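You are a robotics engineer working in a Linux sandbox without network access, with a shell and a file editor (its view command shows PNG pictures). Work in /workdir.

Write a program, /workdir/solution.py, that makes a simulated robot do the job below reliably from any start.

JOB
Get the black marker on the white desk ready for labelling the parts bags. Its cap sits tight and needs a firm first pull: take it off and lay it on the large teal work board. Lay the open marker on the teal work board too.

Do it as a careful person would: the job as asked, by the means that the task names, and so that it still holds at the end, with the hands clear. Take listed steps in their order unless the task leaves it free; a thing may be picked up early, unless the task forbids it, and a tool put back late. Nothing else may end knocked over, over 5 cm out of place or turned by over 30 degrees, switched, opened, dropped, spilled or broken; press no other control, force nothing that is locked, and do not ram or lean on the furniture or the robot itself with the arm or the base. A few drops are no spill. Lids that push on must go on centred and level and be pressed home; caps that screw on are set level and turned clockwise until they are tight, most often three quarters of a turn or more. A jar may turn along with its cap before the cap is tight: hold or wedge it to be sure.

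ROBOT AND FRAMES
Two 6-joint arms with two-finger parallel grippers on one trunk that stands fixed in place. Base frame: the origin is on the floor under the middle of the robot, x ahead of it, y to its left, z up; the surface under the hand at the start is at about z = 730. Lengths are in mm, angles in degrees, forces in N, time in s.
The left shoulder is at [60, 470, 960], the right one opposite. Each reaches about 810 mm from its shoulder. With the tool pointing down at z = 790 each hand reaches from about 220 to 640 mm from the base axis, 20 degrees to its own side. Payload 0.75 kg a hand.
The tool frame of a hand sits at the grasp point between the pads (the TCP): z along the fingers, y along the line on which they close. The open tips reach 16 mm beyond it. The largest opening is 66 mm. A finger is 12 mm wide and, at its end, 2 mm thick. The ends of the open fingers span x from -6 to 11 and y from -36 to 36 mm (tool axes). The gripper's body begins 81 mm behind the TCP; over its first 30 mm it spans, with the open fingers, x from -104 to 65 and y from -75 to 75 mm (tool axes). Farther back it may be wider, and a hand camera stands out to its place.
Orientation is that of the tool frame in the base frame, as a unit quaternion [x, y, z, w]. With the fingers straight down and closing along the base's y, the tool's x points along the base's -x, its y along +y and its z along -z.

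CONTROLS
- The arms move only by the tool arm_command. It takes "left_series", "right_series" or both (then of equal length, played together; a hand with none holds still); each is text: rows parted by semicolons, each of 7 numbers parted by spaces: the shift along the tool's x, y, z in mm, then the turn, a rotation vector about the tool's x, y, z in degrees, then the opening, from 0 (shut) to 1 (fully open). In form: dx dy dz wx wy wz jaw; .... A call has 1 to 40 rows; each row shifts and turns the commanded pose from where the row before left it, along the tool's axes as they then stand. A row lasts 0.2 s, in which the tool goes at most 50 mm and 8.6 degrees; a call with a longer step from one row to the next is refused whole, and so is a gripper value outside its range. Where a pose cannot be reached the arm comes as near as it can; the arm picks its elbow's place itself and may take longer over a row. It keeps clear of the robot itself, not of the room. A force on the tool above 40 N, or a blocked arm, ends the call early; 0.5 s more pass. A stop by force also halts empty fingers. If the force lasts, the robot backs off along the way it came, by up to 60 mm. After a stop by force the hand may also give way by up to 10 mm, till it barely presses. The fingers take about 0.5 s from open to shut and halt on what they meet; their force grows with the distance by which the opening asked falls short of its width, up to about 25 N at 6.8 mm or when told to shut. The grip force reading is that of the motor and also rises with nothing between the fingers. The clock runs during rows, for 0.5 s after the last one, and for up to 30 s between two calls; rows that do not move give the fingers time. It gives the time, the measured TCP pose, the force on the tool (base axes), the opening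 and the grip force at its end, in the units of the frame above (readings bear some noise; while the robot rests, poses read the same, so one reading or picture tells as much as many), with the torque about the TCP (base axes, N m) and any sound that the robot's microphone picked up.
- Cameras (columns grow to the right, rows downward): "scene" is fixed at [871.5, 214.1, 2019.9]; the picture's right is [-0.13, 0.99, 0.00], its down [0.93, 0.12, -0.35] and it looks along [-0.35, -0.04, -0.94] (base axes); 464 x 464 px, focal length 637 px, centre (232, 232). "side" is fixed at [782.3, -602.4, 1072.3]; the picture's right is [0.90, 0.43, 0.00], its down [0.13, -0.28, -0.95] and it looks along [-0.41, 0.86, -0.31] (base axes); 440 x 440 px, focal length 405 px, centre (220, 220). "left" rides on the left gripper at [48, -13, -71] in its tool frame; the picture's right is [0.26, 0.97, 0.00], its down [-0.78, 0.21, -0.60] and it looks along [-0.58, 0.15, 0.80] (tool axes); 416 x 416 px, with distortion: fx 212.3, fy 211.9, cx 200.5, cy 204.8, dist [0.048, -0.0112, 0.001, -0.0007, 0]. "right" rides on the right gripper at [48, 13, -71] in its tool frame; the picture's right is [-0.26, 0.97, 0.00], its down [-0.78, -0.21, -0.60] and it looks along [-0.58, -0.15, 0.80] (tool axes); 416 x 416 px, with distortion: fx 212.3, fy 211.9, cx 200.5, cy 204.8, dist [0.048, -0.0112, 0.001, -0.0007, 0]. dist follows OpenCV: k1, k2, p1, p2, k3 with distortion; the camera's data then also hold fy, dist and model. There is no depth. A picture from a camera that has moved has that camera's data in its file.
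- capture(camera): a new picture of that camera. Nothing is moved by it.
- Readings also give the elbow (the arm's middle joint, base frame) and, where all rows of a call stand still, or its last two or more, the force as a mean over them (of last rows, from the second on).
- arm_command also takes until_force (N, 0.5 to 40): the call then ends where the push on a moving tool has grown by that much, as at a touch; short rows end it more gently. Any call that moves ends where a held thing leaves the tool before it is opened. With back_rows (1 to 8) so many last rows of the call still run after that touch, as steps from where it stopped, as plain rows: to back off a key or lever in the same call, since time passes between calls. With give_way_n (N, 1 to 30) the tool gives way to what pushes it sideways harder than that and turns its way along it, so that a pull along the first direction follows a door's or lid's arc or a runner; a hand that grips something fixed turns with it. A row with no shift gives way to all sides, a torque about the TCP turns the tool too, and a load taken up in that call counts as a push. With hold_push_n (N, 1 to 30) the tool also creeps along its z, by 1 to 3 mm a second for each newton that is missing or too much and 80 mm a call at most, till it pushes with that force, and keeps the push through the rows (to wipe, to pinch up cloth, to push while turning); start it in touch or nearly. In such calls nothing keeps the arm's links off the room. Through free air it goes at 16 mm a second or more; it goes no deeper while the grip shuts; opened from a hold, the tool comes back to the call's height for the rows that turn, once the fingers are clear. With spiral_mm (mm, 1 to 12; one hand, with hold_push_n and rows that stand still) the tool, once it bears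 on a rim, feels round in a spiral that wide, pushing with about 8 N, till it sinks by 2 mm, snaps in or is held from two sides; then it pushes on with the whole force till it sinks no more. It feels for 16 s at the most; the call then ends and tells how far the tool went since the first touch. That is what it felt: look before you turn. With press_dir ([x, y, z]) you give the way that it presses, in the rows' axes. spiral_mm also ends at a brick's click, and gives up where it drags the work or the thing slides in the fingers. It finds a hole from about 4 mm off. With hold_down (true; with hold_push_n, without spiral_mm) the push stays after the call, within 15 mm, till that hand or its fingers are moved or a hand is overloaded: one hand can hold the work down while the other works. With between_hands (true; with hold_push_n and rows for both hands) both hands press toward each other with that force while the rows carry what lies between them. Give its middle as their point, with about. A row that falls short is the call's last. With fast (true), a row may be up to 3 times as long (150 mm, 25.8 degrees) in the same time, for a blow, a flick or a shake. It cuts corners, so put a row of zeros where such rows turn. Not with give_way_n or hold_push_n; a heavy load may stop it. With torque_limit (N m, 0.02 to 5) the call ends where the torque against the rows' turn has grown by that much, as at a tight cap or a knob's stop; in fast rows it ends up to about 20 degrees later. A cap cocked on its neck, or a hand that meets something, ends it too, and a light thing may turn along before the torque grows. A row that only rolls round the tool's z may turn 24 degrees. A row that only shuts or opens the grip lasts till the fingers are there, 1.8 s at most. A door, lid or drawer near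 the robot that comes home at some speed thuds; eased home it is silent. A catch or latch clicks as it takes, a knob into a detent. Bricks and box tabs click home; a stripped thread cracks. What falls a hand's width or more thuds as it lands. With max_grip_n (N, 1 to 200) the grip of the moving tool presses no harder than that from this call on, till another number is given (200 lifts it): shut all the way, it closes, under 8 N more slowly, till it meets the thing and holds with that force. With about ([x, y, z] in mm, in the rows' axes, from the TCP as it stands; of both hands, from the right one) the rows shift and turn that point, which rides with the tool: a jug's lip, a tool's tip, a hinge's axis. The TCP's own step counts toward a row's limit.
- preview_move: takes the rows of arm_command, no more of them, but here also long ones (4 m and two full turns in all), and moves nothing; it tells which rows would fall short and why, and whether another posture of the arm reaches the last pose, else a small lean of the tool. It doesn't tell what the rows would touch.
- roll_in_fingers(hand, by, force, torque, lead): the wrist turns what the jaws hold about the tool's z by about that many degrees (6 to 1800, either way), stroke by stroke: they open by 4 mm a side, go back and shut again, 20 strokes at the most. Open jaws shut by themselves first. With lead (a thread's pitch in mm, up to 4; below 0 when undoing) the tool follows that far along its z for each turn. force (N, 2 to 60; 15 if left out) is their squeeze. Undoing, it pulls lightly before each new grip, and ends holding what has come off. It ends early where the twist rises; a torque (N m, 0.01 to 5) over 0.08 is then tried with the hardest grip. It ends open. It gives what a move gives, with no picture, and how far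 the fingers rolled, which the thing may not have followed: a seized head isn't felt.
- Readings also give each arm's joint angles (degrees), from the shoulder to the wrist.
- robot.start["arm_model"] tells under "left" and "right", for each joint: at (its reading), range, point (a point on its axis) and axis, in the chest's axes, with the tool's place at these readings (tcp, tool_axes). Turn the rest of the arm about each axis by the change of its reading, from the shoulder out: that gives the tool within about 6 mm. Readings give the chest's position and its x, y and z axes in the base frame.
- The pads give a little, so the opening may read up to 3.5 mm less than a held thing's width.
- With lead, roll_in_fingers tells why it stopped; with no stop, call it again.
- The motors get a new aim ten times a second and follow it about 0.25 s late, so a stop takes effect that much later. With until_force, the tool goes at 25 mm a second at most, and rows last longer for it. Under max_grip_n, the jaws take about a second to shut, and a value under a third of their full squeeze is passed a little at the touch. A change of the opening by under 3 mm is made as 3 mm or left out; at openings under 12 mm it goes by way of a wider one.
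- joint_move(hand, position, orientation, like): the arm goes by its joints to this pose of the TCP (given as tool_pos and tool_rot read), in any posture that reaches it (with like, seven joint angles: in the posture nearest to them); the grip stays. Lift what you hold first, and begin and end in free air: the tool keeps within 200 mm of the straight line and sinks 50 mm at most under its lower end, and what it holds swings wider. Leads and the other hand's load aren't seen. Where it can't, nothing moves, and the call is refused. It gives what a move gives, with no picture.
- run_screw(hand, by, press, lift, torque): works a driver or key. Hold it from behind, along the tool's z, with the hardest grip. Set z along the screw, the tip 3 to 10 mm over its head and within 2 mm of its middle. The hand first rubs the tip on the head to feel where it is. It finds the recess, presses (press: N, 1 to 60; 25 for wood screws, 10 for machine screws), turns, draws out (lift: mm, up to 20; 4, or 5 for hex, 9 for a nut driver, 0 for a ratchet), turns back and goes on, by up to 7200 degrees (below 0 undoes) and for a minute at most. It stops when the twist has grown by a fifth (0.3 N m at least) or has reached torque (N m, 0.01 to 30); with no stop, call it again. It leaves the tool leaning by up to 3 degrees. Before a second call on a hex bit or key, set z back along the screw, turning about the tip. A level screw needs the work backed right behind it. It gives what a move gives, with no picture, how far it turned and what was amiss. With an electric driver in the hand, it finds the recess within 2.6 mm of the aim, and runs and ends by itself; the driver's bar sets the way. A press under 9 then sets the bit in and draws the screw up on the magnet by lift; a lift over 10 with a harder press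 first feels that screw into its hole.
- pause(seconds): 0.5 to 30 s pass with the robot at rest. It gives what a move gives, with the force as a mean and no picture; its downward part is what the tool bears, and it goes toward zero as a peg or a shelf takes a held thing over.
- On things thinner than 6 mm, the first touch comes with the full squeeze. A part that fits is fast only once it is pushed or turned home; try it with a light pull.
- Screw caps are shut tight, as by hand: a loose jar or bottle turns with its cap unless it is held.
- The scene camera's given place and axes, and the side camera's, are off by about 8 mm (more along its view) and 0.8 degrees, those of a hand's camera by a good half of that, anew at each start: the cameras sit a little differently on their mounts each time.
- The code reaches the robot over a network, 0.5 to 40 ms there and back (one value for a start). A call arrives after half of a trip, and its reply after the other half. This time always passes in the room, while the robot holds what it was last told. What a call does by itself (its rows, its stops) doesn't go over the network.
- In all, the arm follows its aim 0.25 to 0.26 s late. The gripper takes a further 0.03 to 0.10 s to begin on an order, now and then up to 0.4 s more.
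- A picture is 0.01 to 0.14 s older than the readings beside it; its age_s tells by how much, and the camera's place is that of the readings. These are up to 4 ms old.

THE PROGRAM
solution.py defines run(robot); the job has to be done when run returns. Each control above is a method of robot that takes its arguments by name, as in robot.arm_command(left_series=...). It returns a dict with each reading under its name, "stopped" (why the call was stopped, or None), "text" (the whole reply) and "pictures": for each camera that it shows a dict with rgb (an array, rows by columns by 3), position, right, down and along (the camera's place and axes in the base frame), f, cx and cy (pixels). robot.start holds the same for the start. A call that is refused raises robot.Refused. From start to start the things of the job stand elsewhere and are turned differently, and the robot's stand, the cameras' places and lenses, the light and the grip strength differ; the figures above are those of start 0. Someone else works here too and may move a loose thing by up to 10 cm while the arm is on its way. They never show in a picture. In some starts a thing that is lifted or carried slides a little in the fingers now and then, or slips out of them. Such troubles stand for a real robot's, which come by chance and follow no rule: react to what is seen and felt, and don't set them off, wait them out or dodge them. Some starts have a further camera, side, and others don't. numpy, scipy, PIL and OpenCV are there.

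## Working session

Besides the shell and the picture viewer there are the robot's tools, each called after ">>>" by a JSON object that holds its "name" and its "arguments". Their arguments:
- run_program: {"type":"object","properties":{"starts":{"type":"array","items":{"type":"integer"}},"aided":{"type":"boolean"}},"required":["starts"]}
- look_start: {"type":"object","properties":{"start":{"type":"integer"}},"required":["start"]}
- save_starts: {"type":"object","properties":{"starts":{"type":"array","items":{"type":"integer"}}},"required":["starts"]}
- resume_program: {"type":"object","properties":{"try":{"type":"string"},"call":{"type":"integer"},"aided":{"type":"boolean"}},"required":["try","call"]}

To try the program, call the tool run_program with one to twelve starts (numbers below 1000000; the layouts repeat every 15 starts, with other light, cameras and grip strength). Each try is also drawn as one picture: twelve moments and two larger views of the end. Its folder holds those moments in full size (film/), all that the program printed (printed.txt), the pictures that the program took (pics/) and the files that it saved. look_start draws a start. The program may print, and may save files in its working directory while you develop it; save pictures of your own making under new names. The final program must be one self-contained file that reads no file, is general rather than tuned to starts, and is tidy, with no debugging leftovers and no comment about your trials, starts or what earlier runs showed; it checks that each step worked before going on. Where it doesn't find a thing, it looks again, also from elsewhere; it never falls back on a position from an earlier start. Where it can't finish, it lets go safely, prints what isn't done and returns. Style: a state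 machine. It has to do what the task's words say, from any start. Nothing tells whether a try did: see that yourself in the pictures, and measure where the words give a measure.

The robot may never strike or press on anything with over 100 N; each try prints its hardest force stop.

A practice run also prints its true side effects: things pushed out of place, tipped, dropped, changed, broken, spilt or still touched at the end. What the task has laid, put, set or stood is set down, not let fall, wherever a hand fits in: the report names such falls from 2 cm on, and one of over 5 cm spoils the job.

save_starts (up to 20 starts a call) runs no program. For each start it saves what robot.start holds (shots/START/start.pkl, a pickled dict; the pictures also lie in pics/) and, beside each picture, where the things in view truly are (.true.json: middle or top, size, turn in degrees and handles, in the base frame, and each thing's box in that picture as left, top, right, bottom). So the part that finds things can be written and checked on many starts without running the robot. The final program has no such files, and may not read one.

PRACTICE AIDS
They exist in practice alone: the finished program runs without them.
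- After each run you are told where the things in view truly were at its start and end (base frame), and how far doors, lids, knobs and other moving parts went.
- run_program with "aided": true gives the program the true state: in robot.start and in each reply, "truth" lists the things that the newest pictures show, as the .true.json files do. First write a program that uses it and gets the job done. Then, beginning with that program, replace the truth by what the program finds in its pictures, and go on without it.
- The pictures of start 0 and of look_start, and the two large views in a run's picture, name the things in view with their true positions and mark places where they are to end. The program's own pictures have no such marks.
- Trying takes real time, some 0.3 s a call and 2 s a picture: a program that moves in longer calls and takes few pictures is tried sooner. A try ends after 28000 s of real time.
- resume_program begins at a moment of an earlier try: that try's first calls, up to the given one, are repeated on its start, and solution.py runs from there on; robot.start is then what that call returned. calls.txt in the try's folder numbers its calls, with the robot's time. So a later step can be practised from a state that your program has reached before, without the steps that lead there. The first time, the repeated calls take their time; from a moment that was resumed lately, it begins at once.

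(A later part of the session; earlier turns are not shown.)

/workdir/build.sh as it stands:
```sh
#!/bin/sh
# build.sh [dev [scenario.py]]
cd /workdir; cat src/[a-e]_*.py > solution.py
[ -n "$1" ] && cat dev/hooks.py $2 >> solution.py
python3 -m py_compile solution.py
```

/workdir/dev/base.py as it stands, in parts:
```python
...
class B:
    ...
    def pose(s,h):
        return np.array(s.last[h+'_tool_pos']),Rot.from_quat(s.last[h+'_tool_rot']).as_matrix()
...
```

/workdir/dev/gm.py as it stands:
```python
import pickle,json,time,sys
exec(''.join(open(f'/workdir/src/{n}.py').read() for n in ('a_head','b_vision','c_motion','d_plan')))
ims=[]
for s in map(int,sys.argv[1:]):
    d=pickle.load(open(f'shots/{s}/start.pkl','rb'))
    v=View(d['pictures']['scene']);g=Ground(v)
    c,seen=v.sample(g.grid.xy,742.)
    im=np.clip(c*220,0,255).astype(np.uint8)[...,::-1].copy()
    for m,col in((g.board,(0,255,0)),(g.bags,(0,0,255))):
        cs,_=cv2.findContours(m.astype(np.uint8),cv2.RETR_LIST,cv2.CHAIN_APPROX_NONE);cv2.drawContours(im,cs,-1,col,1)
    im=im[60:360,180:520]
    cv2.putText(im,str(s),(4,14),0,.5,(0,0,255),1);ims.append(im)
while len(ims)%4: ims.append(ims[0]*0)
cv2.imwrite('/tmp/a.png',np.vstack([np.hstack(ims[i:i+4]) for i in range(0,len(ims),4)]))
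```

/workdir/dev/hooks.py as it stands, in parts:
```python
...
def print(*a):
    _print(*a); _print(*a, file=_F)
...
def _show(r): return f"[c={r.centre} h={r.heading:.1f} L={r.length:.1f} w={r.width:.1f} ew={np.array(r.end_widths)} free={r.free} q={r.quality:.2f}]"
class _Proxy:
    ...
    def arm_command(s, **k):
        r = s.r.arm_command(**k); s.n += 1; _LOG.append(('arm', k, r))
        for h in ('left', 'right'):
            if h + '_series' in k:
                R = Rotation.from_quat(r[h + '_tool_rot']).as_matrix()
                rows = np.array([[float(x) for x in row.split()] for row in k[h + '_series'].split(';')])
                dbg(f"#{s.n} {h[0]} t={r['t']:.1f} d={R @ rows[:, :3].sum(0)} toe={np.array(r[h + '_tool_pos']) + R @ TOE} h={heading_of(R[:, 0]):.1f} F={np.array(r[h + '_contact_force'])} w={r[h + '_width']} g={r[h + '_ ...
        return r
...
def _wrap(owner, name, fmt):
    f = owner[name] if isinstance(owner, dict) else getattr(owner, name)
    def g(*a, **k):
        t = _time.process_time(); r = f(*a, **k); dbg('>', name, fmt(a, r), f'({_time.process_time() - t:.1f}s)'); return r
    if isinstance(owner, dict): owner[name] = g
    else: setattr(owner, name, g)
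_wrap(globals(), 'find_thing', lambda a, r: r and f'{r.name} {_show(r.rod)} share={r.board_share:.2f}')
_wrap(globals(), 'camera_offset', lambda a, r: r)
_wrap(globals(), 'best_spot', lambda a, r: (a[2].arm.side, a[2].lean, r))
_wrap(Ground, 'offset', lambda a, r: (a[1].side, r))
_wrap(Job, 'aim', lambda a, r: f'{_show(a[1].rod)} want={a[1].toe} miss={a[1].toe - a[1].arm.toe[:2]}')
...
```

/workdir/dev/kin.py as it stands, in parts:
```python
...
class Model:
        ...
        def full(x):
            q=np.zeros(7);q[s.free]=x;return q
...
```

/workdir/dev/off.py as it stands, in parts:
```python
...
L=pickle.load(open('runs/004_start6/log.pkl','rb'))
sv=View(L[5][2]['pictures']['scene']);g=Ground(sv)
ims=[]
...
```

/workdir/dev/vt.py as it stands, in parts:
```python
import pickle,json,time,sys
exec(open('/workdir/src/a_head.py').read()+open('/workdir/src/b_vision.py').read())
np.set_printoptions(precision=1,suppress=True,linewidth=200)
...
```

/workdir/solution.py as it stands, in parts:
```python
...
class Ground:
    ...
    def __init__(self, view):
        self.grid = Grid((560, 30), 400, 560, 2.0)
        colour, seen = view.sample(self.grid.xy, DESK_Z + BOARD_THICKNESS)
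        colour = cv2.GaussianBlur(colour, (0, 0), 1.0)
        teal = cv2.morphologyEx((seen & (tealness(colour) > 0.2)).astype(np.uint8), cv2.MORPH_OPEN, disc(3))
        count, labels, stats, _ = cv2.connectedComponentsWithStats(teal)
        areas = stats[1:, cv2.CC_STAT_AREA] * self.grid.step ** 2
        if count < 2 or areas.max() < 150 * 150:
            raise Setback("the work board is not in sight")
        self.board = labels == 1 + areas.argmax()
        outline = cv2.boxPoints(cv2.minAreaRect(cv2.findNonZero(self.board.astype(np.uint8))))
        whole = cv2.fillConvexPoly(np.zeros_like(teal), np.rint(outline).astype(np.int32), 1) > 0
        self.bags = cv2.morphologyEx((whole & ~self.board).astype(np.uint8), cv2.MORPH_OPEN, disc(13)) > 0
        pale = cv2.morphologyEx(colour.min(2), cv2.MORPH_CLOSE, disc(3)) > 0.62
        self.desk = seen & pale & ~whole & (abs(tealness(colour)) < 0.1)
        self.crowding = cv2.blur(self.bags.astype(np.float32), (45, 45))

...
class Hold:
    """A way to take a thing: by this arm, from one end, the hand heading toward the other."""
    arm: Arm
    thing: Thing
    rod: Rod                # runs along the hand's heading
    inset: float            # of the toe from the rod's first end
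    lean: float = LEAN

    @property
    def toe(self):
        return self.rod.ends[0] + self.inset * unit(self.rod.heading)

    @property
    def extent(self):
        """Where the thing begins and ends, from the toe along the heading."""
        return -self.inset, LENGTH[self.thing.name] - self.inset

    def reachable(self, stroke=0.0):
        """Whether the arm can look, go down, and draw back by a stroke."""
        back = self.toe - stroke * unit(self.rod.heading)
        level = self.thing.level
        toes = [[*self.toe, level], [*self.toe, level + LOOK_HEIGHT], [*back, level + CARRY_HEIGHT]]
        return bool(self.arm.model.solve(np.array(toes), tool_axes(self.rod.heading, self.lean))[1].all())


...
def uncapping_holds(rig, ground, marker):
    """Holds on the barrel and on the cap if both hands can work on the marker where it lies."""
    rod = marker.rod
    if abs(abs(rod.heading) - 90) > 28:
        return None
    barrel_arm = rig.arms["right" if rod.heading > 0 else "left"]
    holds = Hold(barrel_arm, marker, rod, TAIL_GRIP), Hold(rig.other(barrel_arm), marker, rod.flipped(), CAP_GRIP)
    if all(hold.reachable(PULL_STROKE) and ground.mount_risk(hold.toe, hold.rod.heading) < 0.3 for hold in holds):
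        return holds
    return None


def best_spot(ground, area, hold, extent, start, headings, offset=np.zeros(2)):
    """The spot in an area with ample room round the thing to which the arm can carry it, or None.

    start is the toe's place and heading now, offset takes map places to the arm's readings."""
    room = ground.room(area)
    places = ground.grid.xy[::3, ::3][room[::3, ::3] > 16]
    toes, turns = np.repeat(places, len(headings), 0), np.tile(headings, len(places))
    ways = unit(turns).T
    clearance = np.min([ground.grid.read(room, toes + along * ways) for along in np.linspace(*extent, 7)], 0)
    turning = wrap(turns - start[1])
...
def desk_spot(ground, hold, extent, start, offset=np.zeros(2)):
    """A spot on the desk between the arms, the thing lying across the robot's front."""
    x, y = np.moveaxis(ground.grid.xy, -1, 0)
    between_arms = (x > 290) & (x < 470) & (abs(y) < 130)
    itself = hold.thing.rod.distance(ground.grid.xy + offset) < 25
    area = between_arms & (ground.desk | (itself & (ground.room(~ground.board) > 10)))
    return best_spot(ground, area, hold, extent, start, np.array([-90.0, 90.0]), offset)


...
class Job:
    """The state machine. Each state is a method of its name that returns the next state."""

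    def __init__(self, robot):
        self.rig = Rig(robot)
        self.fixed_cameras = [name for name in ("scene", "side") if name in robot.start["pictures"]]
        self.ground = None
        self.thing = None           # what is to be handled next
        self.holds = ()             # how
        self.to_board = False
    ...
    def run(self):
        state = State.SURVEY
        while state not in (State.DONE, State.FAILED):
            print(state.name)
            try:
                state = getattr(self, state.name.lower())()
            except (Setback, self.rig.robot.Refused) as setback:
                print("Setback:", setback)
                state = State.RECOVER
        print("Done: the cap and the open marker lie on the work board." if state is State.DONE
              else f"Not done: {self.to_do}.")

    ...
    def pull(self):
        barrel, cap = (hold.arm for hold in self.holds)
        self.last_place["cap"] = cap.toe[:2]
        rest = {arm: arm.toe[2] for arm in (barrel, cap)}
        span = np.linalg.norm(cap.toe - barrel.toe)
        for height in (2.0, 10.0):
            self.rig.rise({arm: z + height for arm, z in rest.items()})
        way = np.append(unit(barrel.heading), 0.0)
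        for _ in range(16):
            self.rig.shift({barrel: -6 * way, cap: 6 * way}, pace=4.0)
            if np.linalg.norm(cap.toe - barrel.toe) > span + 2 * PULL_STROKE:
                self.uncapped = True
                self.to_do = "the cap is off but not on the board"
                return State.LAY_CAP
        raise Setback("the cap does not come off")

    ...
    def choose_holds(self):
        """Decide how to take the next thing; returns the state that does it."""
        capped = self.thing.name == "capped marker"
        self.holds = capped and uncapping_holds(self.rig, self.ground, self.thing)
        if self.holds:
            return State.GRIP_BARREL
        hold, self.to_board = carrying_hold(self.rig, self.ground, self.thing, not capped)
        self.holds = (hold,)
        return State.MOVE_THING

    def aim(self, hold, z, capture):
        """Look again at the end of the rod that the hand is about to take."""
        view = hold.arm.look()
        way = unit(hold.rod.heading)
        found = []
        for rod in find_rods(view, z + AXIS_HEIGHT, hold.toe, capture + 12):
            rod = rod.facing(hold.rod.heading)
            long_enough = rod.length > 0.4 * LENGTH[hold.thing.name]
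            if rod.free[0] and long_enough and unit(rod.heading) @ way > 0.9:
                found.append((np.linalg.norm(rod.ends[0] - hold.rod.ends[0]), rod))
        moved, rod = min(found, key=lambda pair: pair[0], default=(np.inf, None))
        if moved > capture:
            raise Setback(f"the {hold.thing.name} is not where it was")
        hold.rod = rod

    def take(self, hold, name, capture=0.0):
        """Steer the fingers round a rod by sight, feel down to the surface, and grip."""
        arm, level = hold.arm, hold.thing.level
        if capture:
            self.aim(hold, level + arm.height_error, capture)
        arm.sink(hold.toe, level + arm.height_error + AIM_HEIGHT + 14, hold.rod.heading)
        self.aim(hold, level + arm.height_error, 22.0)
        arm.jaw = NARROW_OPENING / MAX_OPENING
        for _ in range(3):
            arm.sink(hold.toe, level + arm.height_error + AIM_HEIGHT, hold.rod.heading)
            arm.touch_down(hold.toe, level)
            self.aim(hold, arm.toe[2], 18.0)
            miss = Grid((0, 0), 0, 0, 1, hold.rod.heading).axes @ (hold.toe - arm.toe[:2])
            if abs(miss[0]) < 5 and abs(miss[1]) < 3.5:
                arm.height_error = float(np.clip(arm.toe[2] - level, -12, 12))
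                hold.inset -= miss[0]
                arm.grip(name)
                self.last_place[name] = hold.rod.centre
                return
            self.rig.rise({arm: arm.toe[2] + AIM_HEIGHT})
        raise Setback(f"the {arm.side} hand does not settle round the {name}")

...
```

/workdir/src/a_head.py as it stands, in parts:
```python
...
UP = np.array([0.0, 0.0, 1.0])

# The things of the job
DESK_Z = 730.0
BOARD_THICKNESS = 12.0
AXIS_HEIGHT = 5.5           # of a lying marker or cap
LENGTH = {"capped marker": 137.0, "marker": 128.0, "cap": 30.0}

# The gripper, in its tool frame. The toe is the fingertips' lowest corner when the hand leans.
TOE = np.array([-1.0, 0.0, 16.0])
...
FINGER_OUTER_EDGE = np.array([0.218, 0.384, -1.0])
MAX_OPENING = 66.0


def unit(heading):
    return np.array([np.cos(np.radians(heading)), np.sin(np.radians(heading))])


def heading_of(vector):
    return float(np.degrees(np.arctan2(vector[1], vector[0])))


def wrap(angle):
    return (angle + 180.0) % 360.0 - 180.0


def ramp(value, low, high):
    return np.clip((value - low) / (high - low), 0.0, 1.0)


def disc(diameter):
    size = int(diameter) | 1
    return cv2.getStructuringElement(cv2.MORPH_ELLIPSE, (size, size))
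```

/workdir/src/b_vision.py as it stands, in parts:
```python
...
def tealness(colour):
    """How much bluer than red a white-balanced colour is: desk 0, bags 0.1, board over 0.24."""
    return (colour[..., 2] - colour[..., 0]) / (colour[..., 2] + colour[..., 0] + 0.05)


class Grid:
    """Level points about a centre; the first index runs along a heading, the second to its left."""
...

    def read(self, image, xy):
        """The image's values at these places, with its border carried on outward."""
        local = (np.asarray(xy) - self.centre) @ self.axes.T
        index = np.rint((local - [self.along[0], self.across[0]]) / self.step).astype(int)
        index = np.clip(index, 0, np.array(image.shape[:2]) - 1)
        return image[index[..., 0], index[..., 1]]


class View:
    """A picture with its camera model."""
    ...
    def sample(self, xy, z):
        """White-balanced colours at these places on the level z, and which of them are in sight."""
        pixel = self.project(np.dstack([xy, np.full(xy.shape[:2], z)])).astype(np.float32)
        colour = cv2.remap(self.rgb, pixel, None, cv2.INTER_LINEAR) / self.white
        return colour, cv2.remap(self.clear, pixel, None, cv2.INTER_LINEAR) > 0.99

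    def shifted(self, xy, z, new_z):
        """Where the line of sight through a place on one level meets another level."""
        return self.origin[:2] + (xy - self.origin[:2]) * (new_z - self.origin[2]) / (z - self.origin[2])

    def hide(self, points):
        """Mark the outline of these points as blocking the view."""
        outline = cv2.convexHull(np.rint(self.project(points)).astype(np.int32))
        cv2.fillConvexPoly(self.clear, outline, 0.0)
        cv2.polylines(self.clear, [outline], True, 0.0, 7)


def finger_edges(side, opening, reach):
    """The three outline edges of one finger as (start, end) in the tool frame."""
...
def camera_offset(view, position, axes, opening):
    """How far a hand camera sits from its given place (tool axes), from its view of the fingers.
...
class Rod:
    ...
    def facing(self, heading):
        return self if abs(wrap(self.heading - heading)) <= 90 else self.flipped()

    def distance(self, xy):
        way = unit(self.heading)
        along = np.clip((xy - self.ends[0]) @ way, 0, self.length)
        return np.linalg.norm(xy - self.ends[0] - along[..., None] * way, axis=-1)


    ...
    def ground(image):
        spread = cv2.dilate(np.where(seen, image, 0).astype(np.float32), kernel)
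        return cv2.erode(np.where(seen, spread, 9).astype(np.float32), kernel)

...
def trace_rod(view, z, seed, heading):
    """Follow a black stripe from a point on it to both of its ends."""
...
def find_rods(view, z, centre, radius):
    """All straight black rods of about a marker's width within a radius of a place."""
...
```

View /tmp/a.png

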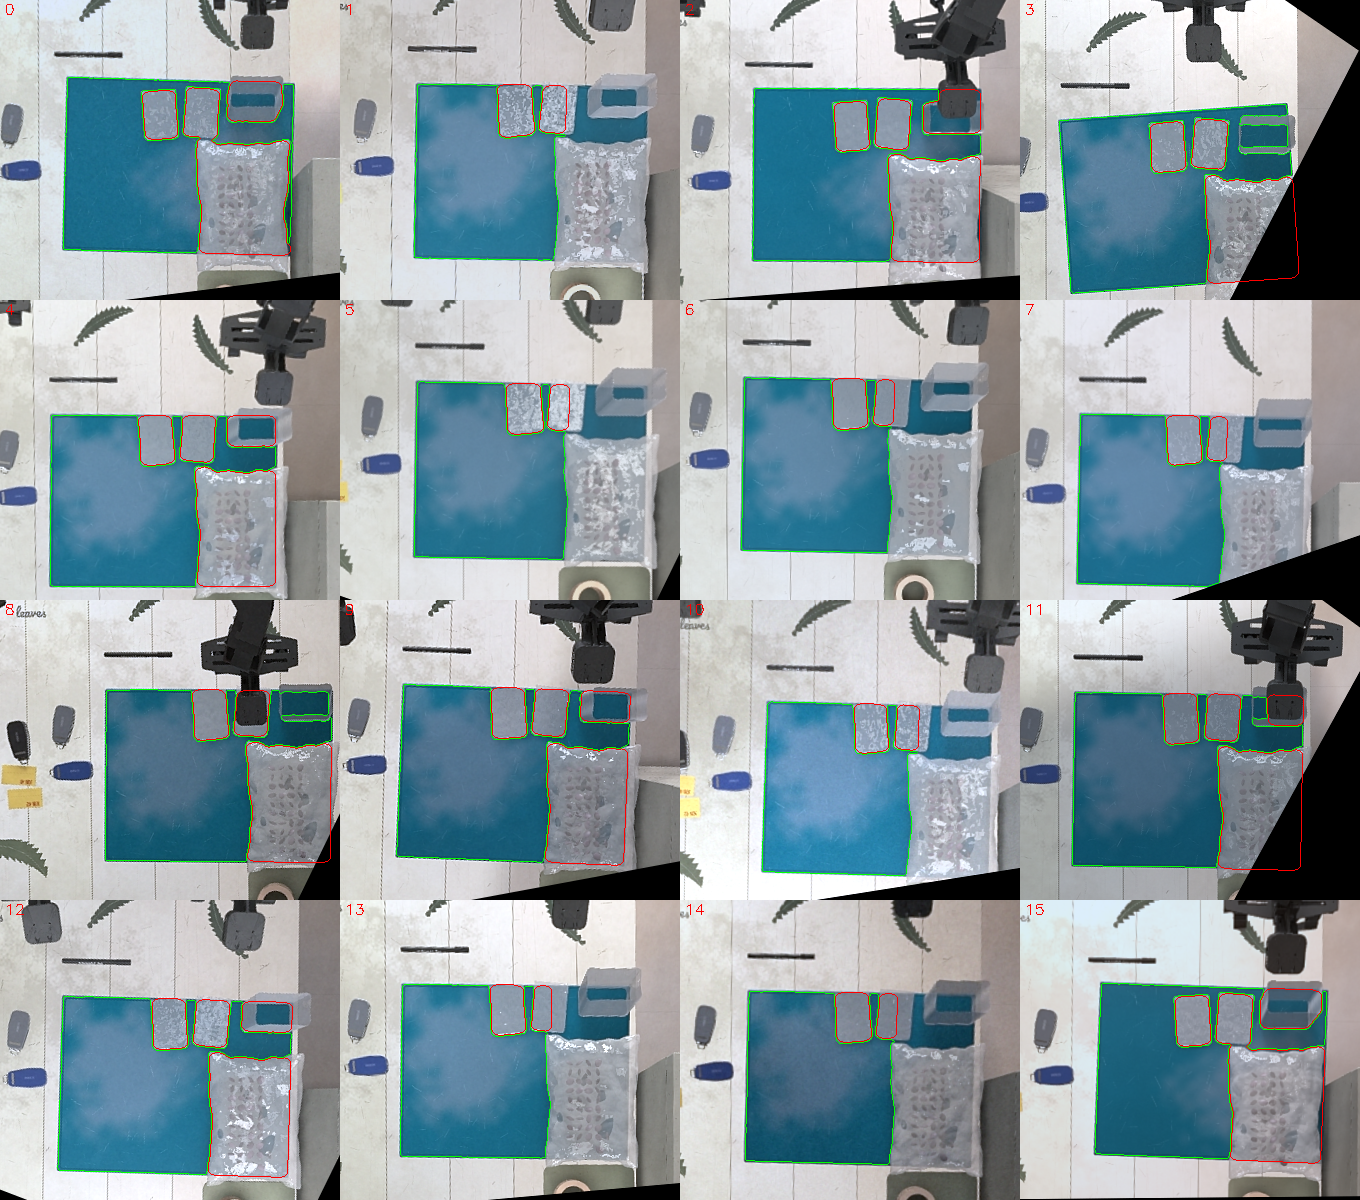

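```bash
cd /workdir; python3 - <<'E'
import re
s=open('dev/off.py').read()
s=s.replace("sv=View(L[5]","R={}\nfor e in L:\n    R.update(e[2]);e[2].update({k:v for k,v in R.items() if k not in e[2]})\nsv=View(L[5]")
open('dev/off.py','w').write(s)
E
python3 dev/off.py && cp /tmp/a.png /tmp/b.png
```

```text
0 board teal [0.24 0.26 0.61] hue [0.56 0.71 0.74] other hue [0.26 0.28] bags [0.06 0.13]
1 board teal [0.23 0.23 0.35] hue [0.53 0.64 0.73] other hue [0.23 0.25] bags [0.08 0.09]
2 board teal [0.25 0.26 0.64] hue [0.55 0.72 0.73] other hue [0.26 0.27] bags [0.05 0.1 ]
3 board teal [0.25 0.25 0.4 ] hue [0.55 0.67 0.74] other hue [0.27 0.28] bags [0.04 0.09]
4 board teal [0.24 0.25 0.39] hue [0.55 0.66 0.74] other hue [0.24 0.26] bags [0.05 0.09]
5 board teal [0.23 0.24 0.36] hue [0.55 0.66 0.73] other hue [0.25 0.26] bags [0.07 0.08]
6 board teal [0.24 0.25 0.37] hue [0.55 0.66 0.73] other hue [0.25 0.26] bags [0.09 0.09]
7 board teal [0.25 0.25 0.37] hue [0.52 0.63 0.71] other hue [0.23 0.24] bags [0.09 0.1 ]
8 board teal [0.23 0.24 0.39] hue [0.54 0.67 0.76] other hue [0.24 0.24] bags [0.02 0.06]
9 board teal [0.25 0.25 0.4 ] hue [0.52 0.64 0.73] other hue [0.23 0.25] bags [0.05 0.09]
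10 board teal [0.26 0.26 0.39] hue [0.5  0.62 0.71] other hue [0.23 0.25] bags [0.1  0.11]
11 board teal [0.27 0.27 0.41] hue [0.53 0.64 0.72] other hue [0.25 0.27] bags [0.06 0.11]
12 board teal [0.24 0.25 0.38] hue [0.53 0.65 0.73] other hue [0.25 0.27] bags [0.05 0.1 ]
13 board teal [0.24 0.25 0.38] hue [0.55 0.66 0.74] other hue [0.25 0.27] bags [0.09 0.09]
14 board teal [0.24 0.25 0.38] hue [0.5  0.63 0.74] other hue [0.23 0.25] bags [0.08 0.08]
15 board teal [0.22 0.24 0.57] hue [0.55 0.72 0.74] other hue [0.23 0.24] bags [0.02 0.15]
16 board teal [0.27 0.27 0.41] hue [0.52 0.63 0.72] other hue [0.26 0.28] bags [0.07 0.15]
17 board teal [0.24 0.26 0.56] hue [0.57 0.72 0.74] other hue [0.24 0.25] bags [0.05 0.08]
18 board teal [0.25 0.25 0.38] hue [0.55 0.65 0.73] other hue [0.26 0.26] bags [0.04 0.14]
19 board teal [0.24 0.25 0.38] hue [0.52 0.64 0.73] other hue [0.25 0.27] bags [0.08 0.09]
```

View /tmp/b.png

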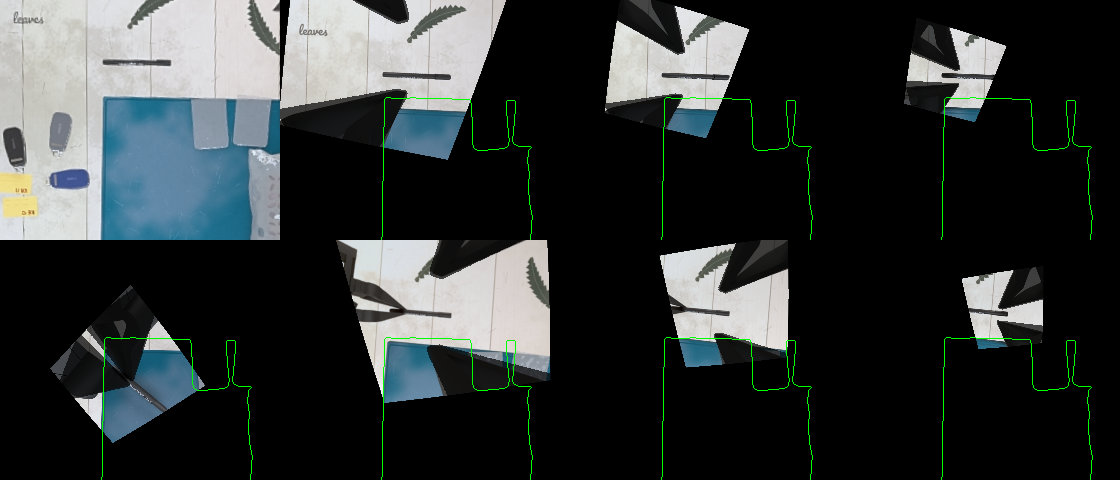

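```bash
cd /workdir; cp -r src src_v1; python3 - <<'E'
s=open('src/a_head.py').read()
s=s.replace('''# The things of the job
DESK_Z = 730.0
BOARD_THICKNESS = 12.0
AXIS_HEIGHT = 5.5           # of a lying marker or cap
LENGTH = {"capped marker": 137.0, "marker": 128.0, "cap": 30.0}
''','''DESK_Z = 730.0
BOARD_Z = DESK_Z + 12.0
AXIS_HEIGHT = 5.5           # of a lying marker or cap
''')
s=s.replace('''MAX_OPENING = 66.0

''','''MAX_OPENING = 66.0


@dataclass(frozen=True)
class Shape:
    name: str
    length: float
    flare: float            # the front end's width over the tail's


CAPPED_MARKER = Shape("marker", 137.0, 1.15)
OPEN_MARKER = Shape("marker", 128.0, 0.65)
CAP = Shape("cap", 30.0, 1.0)


class Setback(Exception):
    """A step did not work."""

''',1)
s=s.replace('''def disc(diameter):
    size = int(diameter) | 1
    return cv2.getStructuringElement(cv2.MORPH_ELLIPSE, (size, size))
''','''def morph(image, operation, diameter):
    disc = cv2.getStructuringElement(cv2.MORPH_ELLIPSE, (diameter, diameter))
    return cv2.morphologyEx(image.astype(np.uint8), operation, disc) > 0
''')
open('src/a_head.py','w').write(s)
E
cat > src/c_motion.py <<'E'


# ---------------------------------------------------------------------------------- moving

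LEAN = 35.0                 # of a working hand from upright, fingers toward its heading
SEARCH_HEIGHT = 160.0       # toe heights over a surface
LOOK_HEIGHT = 110.0
AIM_HEIGHT = 26.0
CARRY_HEIGHT = 20.0
PARK = {"left": ((330.0, 270.0, 880.0), -90.0), "right": ((330.0, -270.0, 880.0), 90.0)}
PARK_LEAN = 15.0
NARROW_OPENING = 32.0
HOLDING_RANGE = (5.5, 16.0)
STILL = np.zeros(3)


def tool_axes(heading, lean):
    """The tool's axes (columns) when it leans toward a heading with its camera on top."""
    angles = np.stack(np.broadcast_arrays(heading, 180.0 - lean, 180.0), -1)
    return Rotation.from_euler("ZYZ", angles, degrees=True).as_matrix()


class Kinematics:
    """One arm's geometry; every method takes many postures at once."""
    SHOULDER, ELBOW, FOREARM, WRIST, ROLL = 1, 3, 4, 5, 6

    def __init__(self, model, chest, chest_axes):
        to_base = np.array(chest_axes, float)
        self.home = np.array(model["at"], float)
        self.low, self.high = np.array(model["range"], float).T
        self.moving = self.high > self.low
        self.points = chest + np.array(model["point"]) @ to_base
        self.hinges = np.array(model["axis"]) @ to_base
        self.tcp = chest + np.array(model["tcp"]) @ to_base
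        self.axes = Rotation.from_matrix((np.array(model["tool_axes"]) @ to_base).T).as_matrix()

    def forward(self, joints):
        """TCP, tool axes, and each joint's point and hinge."""
        turn, shift = np.tile(np.eye(3), (len(joints), 1, 1)), np.zeros((len(joints), 3))
        points, hinges = [], []
        for point, hinge, angles in zip(self.points, self.hinges, np.radians(joints - self.home).T):
            points.append(turn @ point + shift)
            hinges.append(turn @ hinge)
            turn = turn @ Rotation.from_rotvec(np.outer(angles, hinge)).as_matrix()
            shift = points[-1] - turn @ point
        return turn @ self.tcp + shift, turn @ self.axes, np.stack(points, 1), np.stack(hinges, 1)

    def solve(self, toes, axes):
        """Joint angles for these toe poses, and which are well within the arm's ranges."""
        toes = np.atleast_2d(toes)
        axes = np.broadcast_to(axes, (len(toes), 3, 3))
        wanted = toes - axes @ TOE
        joints = np.tile(self.home, (len(toes), 1))
        for _ in range(16):
            tcp, now, points, hinges = self.forward(joints)
            twist = Rotation.from_matrix(axes @ now.transpose(0, 2, 1)).as_rotvec()
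            error = np.hstack([(wanted - tcp) / 200, twist])
            rates = np.dstack([np.cross(hinges, tcp[:, None] - points) / 200, hinges])[:, self.moving]
            damped = rates @ rates.transpose(0, 2, 1) + 2e-3 * np.eye(self.moving.sum())
            step = np.linalg.solve(damped, rates @ error[..., None])[..., 0]
            joints[:, self.moving] += np.degrees(step / np.maximum(1, abs(step).max(1, keepdims=True) / 0.6))
            joints[:, self.ELBOW] = np.clip(joints[:, self.ELBOW], 10, 170)
        flipped = joints[:, self.WRIST] < 0
        joints[flipped, self.WRIST] *= -1
        joints[np.ix_(flipped, [self.FOREARM, self.ROLL])] += 180
        joints = wrap(joints)
        room = np.minimum(joints - self.low, self.high - joints)[:, self.moving].min(1)
        return joints, (abs(error).max(1) < 0.01) & (room > 3) & (joints[:, self.WRIST] > 12)


class Rig:
    """The robot's latest readings, and moves of one or both arms."""

    def __init__(self, robot):
        self.robot = robot
        self.readings = dict(robot.start)
        self.arms = {side: Arm(self, side) for side in ("left", "right")}

    def other(self, arm):
        return self.arms["left" if arm.side == "right" else "right"]

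    def capture(self, camera):
        return View(self.robot.capture(camera=camera)["pictures"][camera])

    def follow(self, paths):
        """Play paths of (TCP, axes), one per arm and equally long, as steps from the present pose."""
        series = {arm.side + "_series": arm.rows(path) for arm, path in paths.items()}
        count = len(next(iter(series.values())))
        for first in range(0, count, 40):
            reply = self.robot.arm_command(**{name: "; ".join(rows[first:first + 40]) for name, rows in series.items()})
            self.readings.update(reply)
            for arm in self.arms.values():
                arm.check_hold()
            if reply["stopped"]:
                raise Setback(reply["stopped"])

    def move(self, moves, pace=12.0):
        """Give each arm's toe a (shift, rotation vector), at so many mm a row."""
        count = int(max(max(np.linalg.norm(shift) / pace, np.linalg.norm(turn) / 5) for shift, turn in moves.values()))
        self.follow({arm: arm.line(shift, turn, count + 1) for arm, (shift, turn) in moves.items()})

    def rise(self, heights):
        """Raise toes to these heights.

        A shoulder sticks at first, and a straight lift would drag the toe inward meanwhile; so
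        the shoulder alone is swung until the toe has left the surface."""
        start = {arm: arm.toe[2] for arm in heights}
        for _ in range(14):
            gaps = {arm: max(z - arm.toe[2], 4.0) for arm, z in heights.items() if z - arm.toe[2] > 1.0}
            if not gaps:
                return
            self.move({arm: arm.swing(min(gap, 20.0)) if arm.toe[2] < start[arm] + 1.5 else (gap * UP, STILL)
                       for arm, gap in gaps.items()})
        raise Setback("a hand does not rise")


class Arm:
    """One arm with its gripper and hand camera."""

    def __init__(self, rig, side):
        start = rig.robot.start
        self.rig, self.side = rig, side
        self.model = Kinematics(start["arm_model"][side], np.array(start["chest position"]), start["chest axes"])
        self.jaw = 1.0
        self.lean = LEAN
        self.holds = None           # name of the thing in the fingers
        self.camera_shift, self.camera_fit = np.zeros(3), 0.0
        self.height_error = 0.0     # read minus true height, learnt by touch
        self.views = []             # (view, toe) pairs since the last survey

    def reading(self, name):
        return np.array(self.rig.readings[f"{self.side}_{name}"], float)

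    @property
    def axes(self):
        return Rotation.from_quat(self.reading("tool_rot")).as_matrix()

    @property
    def toe(self):
        return self.reading("tool_pos") + self.axes @ TOE

    @property
    def heading(self):
        return heading_of(self.axes[:, 0])

    @property
    def opening(self):
        return float(self.reading("width"))

    def look(self):
        """A picture from the hand camera, set right by the fingertips and with the fingers masked."""
        view = self.rig.capture(self.side)
        position, axes = self.reading("tool_pos"), self.axes
        if self.camera_fit < 0.85 and self.opening > MAX_OPENING - 2:
            shift, fit = camera_offset(view, position, axes, self.opening)
            if fit > max(self.camera_fit, 0.5):
                self.camera_shift, self.camera_fit = shift, fit
        view.origin += axes @ self.camera_shift
        for side in (-1, 1):
            view.hide(position + finger_edges(side, self.opening, 75.0).reshape(-1, 3) @ axes.T)
        self.views.append((view, self.toe))
        return view

    def outline(self):
        """Sets of points that enclose the hand, the forearm and the upper arm."""
        joints = self.model.forward(self.reading("joint angles")[None])[2][0]
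        shoulder, elbow, wrist = joints[[self.model.SHOULDER, self.model.ELBOW, self.model.WRIST]]
        cube = np.array([[x, y, z] for x in (-1, 1) for y in (-1, 1) for z in (-1, 1)])
        hand = np.vstack([cube * [30, 55, 20], cube * [110, 95, 60] + [-20, 0, -130]])
        return [self.reading("tool_pos") + hand @ self.axes.T,
                np.vstack([wrist + 65 * cube, elbow + 65 * cube]),
                np.vstack([elbow + 65 * cube, shoulder + 65 * cube])]

    def line(self, shift, turn, count):
        """A path that shifts the toe and turns the hand about it."""
        parts = np.linspace(0, 1, count + 1)[:, None]
        axes = Rotation.from_rotvec(parts * turn, degrees=True).as_matrix() @ self.axes
        return list(zip(self.toe + parts * shift - axes @ TOE, axes))

    def rows(self, path):
        rows = []
        for (here, axes), (there, new_axes) in zip(path, path[1:]):
            turn = Rotation.from_matrix(axes.T @ new_axes).as_rotvec(degrees=True)
            rows.append(" ".join(f"{value:.3f}" for value in (*(axes.T @ (there - here)), *turn, self.jaw)))
        return rows

    def swing(self, height):
        """The shift and the turn of the toe when the shoulder alone raises it by a height."""
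        _, _, points, hinges = self.model.forward(self.reading("joint angles")[None])
        hinge = hinges[0, self.model.SHOULDER]
        rate = np.cross(hinge, self.toe - points[0, self.model.SHOULDER])
        return rate * height / rate[2], np.degrees(hinge * height / rate[2])

    def turn_to(self, heading):
        """The rotation vector that gives the hand this heading at its lean."""
        return Rotation.from_matrix(tool_axes(heading, self.lean) @ self.axes.T).as_rotvec(degrees=True)

    def move(self, shift, turn=STILL, pace=12.0):
        self.rig.move({self: (np.asarray(shift), turn)}, pace)

    def check_hold(self):
        if self.holds and self.opening < HOLDING_RANGE[0]:
            lost, self.holds = self.holds, None
            raise Setback(f"the {lost} left the {self.side} hand")

    def set_opening(self, opening):
        self.jaw = opening / MAX_OPENING
        self.rig.follow({self: self.line(STILL, STILL, 2)})

    def grip(self, name):
        self.set_opening(0.0)
        if not HOLDING_RANGE[0] < self.opening < HOLDING_RANGE[1]:
            raise Setback(f"the {self.side} hand missed the {name}")
        self.holds = name

    def release(self):
        """Open in two steps, so that the thing is not flicked away."""
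        self.holds = None
        for opening in (min(self.opening + 7, MAX_OPENING), NARROW_OPENING):
            self.set_opening(opening)

    def can_reach(self, toes, heading, lean):
        return bool(self.model.solve(np.array(toes), tool_axes(heading, lean))[1].all())

    def travel(self, toe, heading, lean):
        """Swing the empty hand through the air to a pose, joint by joint, never dipping on the way."""
        goal, fine = self.model.solve(np.array(toe), tool_axes(heading, lean))
        if not fine[0]:
            raise Setback(f"the {self.side} hand cannot reach {np.round(toe)}")
        start = self.reading("joint angles")
        count = int(abs(goal[0] - start).max() / 7) + 2
        while True:
            tcp, axes = self.model.forward(np.linspace(start, goal[0], count + 1))[:2]
            turns = Rotation.from_matrix(axes[:-1].transpose(0, 2, 1) @ axes[1:]).magnitude()
            if np.degrees(turns.max()) < 8 and np.linalg.norm(np.diff(tcp, axis=0), axis=1).max() < 30:
                break
            count += 2
        tcp[:, 2] = np.maximum(tcp[:, 2], np.linspace(tcp[0, 2], tcp[-1, 2], count + 1))
        self.lean = lean
        self.rig.follow({self: list(zip(tcp, axes))})

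    def back_off(self):
        """Go straight up from the work and open fully."""
        self.rig.rise({self: BOARD_Z + self.height_error + AIM_HEIGHT})
        gap = DESK_Z + LOOK_HEIGHT - self.toe[2]
        if gap > 10 or self.jaw < 1:
            self.jaw = 1.0
            self.move(UP * max(gap, 0.0), pace=25.0)

    def park(self):
        toe, heading = PARK[self.side]
        if np.linalg.norm(self.toe - toe) > 35:
            self.back_off()
            self.travel(toe, heading, PARK_LEAN)

    def sink(self, xy, z, heading):
        """Go down to a height while steering the toe over a place."""
        for _ in range(8):
            miss, gap, turn = xy - self.toe[:2], self.toe[2] - z, self.turn_to(heading)
            if gap < 2 and np.linalg.norm(miss) < 2.5 and np.linalg.norm(turn) < 2.5:
                return
            drop = gap if gap < 30 else gap - 15
            self.move([*miss, -max(drop, 0.0)], turn if np.linalg.norm(turn) > 1.5 else STILL)

    def touch_down(self, xy, level):
        """Feel down to the surface in short steps, then take the push off without lifting."""
        free_force, stalled = None, 0.0
        while self.toe[2] > DESK_Z - 22:
            before = self.toe[2]
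            step = 4.0 if before > level + self.height_error + 12 else 2.0
            steer = np.clip(0.6 * (xy - self.toe[:2]), -2, 2) if stalled < 1.5 else np.zeros(2)
            self.move([*steer, -step])
            progress, force = before - self.toe[2], self.reading("contact_force")[2]
            if progress > 0.6 * step:
                free_force = force if free_force is None else max(force, free_force - 0.5)
                stalled = 0.0
                continue
            stalled += step - progress
            pressing = free_force is not None and force > free_force + 3.5 and stalled > 3
            if pressing or stalled > (10 if free_force is not None else 36):
                self.move(UP * min(stalled - 1.0, 8.0))
                return
        raise Setback(f"the {self.side} hand felt no surface")

    def carry(self, xy, heading):
        """Take the held thing to a place in short legs, holding it just over the board's level."""
        z = BOARD_Z + self.height_error + CARRY_HEIGHT
        self.rig.rise({self: z - 3})
        for _ in range(40):
            way, turn = xy - self.toe[:2], self.turn_to(heading)
            if np.linalg.norm(way) < 4 and np.linalg.norm(turn) < 3.5:
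                return
            part = 1 / max(1.0, np.linalg.norm(way) / 20, np.linalg.norm(turn) / 12)
            self.move([*(part * way), z - self.toe[2]], self.turn_to(self.heading + part * wrap(heading - self.heading)))
        raise Setback(f"the {self.side} hand does not get to its place")
E
cat > src/d_plan.py <<'E'


# ---------------------------------------------------------------------------------- planning

TAIL_GRIP = 26.0            # how far from an end the fingers take hold
FRONT_GRIP = 46.0
CAP_GRIP = 15.0
PULL_STROKE = 30.0          # of each hand
BRACKET_BEHIND = 150.0      # how far behind the toe the hand's low bracket hangs
BRACKET_ROOM = 45.0         # what it should keep from the bags
MAP = Grid((560, 30), 400, 560, 2.0)


@dataclass
class Thing:
    """The marker or the cap as seen; a marker's first end is its tail."""
    shape: Shape
    rod: Rod
    board_share: float      # how much of the ground round it is bare board

    @property
    def level(self):
        return BOARD_Z if self.board_share > 0.5 else DESK_Z

    @property
    def on_board(self):
        return self.board_share > 0.85


def board_share(view, rod, z):
    grid = Grid(rod.centre, rod.length / 2 + 14, 14, 1.0, rod.heading)
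    colour, seen = view.sample(grid.xy, z)
    gap = rod.distance(grid.xy)
    ring = seen & (gap > 9) & (gap < 13)
    return float(np.mean(tealness(cv2.blur(colour, (3, 3)))[ring] > 0.17)) if ring.any() else 0.0


def misfit(thing):
    rod, shape = thing.rod, thing.shape
    flare = (rod.end_widths[1] + 0.1) / (rod.end_widths[0] + 0.1)
    return (abs(rod.length - shape.length) / (6 + 0.12 * shape.length) + abs(np.log(flare / shape.flare))
            + 1 - rod.quality)


def find_thing(view, shapes, centre, radius, height_error=0.0):
    """The rod near a place that best fits one of these shapes, or None."""
    desk, board = np.array([DESK_Z, BOARD_Z]) + height_error + AXIS_HEIGHT
    things = []
    for rod in find_rods(view, desk, centre, radius):
        share = board_share(view, rod, desk)
        if share > 0.5:
            rod = trace_rod(view, board, view.shifted(rod.centre, desk, board), rod.heading)
        if rod and all(rod.free):
            things += [Thing(shape, way, share) for shape in shapes for way in (rod, rod.flipped())]
    return min((thing for thing in things if misfit(thing) < 1.1), key=misfit, default=None)


def room_in(area):
    """Distance from each place of the map to the border of an area."""
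    return cv2.distanceTransform(area.astype(np.uint8), cv2.DIST_L2, 5) * MAP.step


def largest_part(area):
    labels = cv2.connectedComponents(area.astype(np.uint8))[1]
    return area & (labels == np.bincount(labels[area], minlength=1).argmax())


class Ground:
    """A map from the scene camera: the bare board, the bags that stand on it, and the bare desk."""

    def __init__(self, view):
        self.grid = MAP
        colour, seen = view.sample(MAP.xy, BOARD_Z)
        colour = cv2.GaussianBlur(colour, (0, 0), 1.0)
        red, green, blue = np.moveaxis(colour, -1, 0)
        teal = morph(seen & (tealness(colour) > 0.19) & (green - red > 0.4 * (blue - red)), cv2.MORPH_OPEN, 3)
        self.teal = teal & largest_part(morph(teal, cv2.MORPH_DILATE, 51))
        self.board = largest_part(morph(self.teal, cv2.MORPH_OPEN, 21))
        if self.board.sum() * MAP.step ** 2 < 150 * 150:
            raise Setback("the work board is not in sight")
        outline = cv2.boxPoints(cv2.minAreaRect(cv2.findNonZero(self.teal.astype(np.uint8))))
        whole = cv2.fillConvexPoly(np.zeros(teal.shape, np.uint8), np.rint(outline).astype(np.int32), 1) > 0
        bags = morph(whole & ~self.board, cv2.MORPH_OPEN, 19)
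        self.bag_distance = room_in(~bags) - room_in(bags)
        self.desk = morph(seen & (colour.min(2) > 0.62) & (abs(tealness(colour)) < 0.1), cv2.MORPH_CLOSE, 3) & ~whole

    def bracket_risk(self, toes, headings):
        """By how much a hand's low bracket would come too near the bags."""
        brackets = toes - BRACKET_BEHIND * np.moveaxis(unit(headings), 0, -1)
        return np.maximum(BRACKET_ROOM - self.grid.read(self.bag_distance, brackets), 0.0)

    def align(self, arm):
        """Shift the map to where this arm's readings have the board; returns how far it moved."""
        evidence = np.zeros(self.board.shape, np.float32)
        for eye, trust in ((arm, 1.0), (arm.rig.other(arm), 0.25)):
            for view, toe in eye.views:
                colour, seen = view.sample(MAP.xy, BOARD_Z + eye.height_error)
                vote = 2 * ramp(tealness(colour), 0.08, 0.24) - 1
                gap = np.linalg.norm(MAP.xy - toe[:2], axis=-1)
                lit = seen & (colour.max(2) > 0.3) & (gap < 220)
                evidence += trust * lit * vote / (1 + (gap / 90) ** 2) / (1 + ((toe[2] - DESK_Z) / 70) ** 2)
        span = 35
        expected = np.pad(cv2.blur(2 * self.teal.astype(np.float32) - 1, (3, 3)), span, constant_values=-1)
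        shifts = -Grid((0, 0), span * MAP.step, span * MAP.step, MAP.step).xy
        match = cv2.matchTemplate(expected, evidence, cv2.TM_CCORR) - 0.3 * np.linalg.norm(shifts, axis=-1)
        before, self.grid = self.grid, MAP.moved(shifts[np.unravel_index(match.argmax(), match.shape)])
        return np.linalg.norm(self.grid.centre - before.centre)


@dataclass
class Hold:
    """A way to take a thing: by this arm, from one end, the hand heading toward the other."""
    arm: Arm
    shape: Shape            # of what the hand is to carry
    level: float
    rod: Rod                # runs along the hand's heading
    inset: float            # of the toe from the rod's first end
    lean: float = LEAN

    @property
    def toe(self):
        return self.rod.ends[0] + self.inset * unit(self.rod.heading)

    @property
    def extent(self):
        """Where the thing begins and ends, from the toe along the heading."""
        return -self.inset, self.shape.length - self.inset

    def rod_at(self, toe, heading):
        return replace(self.rod, ends=toe + np.outer(self.extent, unit(heading)))

    def follow_hand(self):
        self.rod = self.rod_at(self.arm.toe[:2], self.arm.heading)

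    def reachable(self, stroke=0.0):
        """Whether the arm can look, go down, and draw back by a stroke."""
        back = self.toe - stroke * unit(self.rod.heading)
        toes = [[*self.toe, self.level], [*self.toe, DESK_Z + LOOK_HEIGHT], [*back, self.level + CARRY_HEIGHT]]
        return self.arm.can_reach(toes, self.rod.heading, self.lean)


@dataclass
class Spot:
    """Where to set a held thing down."""
    toe: np.ndarray
    heading: float
    merit: float


def uncapping_holds(rig, ground, marker):
    """Holds on the barrel and on the cap if both hands can work on the marker where it lies."""
    rod = marker.rod
    if abs(abs(rod.heading) - 90) > 28:
        return None
    barrel_arm = rig.arms["right" if rod.heading > 0 else "left"]
    holds = (Hold(barrel_arm, OPEN_MARKER, marker.level, rod, TAIL_GRIP),
             Hold(rig.other(barrel_arm), CAP, marker.level, rod.flipped(), CAP_GRIP))
    for hold in holds:
        drawn_back = hold.toe - PULL_STROKE * unit(hold.rod.heading)
        if not hold.reachable(PULL_STROKE) or ground.bracket_risk(drawn_back, hold.rod.heading) > 10:
            return None
    return holds


def best_spot(ground, area, hold, headings):
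    """The spot in an area with ample room round the thing to which the arm can carry it, or None."""
    room = room_in(area)
    places = ground.grid.xy[::3, ::3][room[::3, ::3] > 16]
    toes, turns = np.repeat(places, len(headings), 0), np.tile(headings, len(places))
    ways = unit(turns).T
    clearance = np.min([ground.grid.read(room, toes + along * ways) for along in np.linspace(*hold.extent, 7)], 0)
    model = hold.arm.model
    wrists = toes - 200 * np.sin(np.radians(hold.lean)) * ways
    fit = (clearance > 12) & (np.linalg.norm(wrists - model.points[model.SHOULDER, :2], axis=1) < 590)
    toes, turning, clearance = toes[fit], wrap(turns[fit] - hold.rod.heading), clearance[fit]

    parts = np.linspace(0, 1, 6)[:, None]
    path, path_headings = hold.toe + parts[..., None] * (toes - hold.toe), hold.rod.heading + parts * turning
    merit = (np.minimum(clearance, 32) - 0.03 * np.linalg.norm(toes - hold.toe, axis=1) - 0.04 * abs(turning)
             - 0.4 * ground.bracket_risk(path, path_headings).max(0))
    order = np.argsort(-merit)[:8000]
    for first in range(0, len(order), 400):
        batch = order[first:first + 400]
        level = np.full((len(parts), len(batch)), BOARD_Z)
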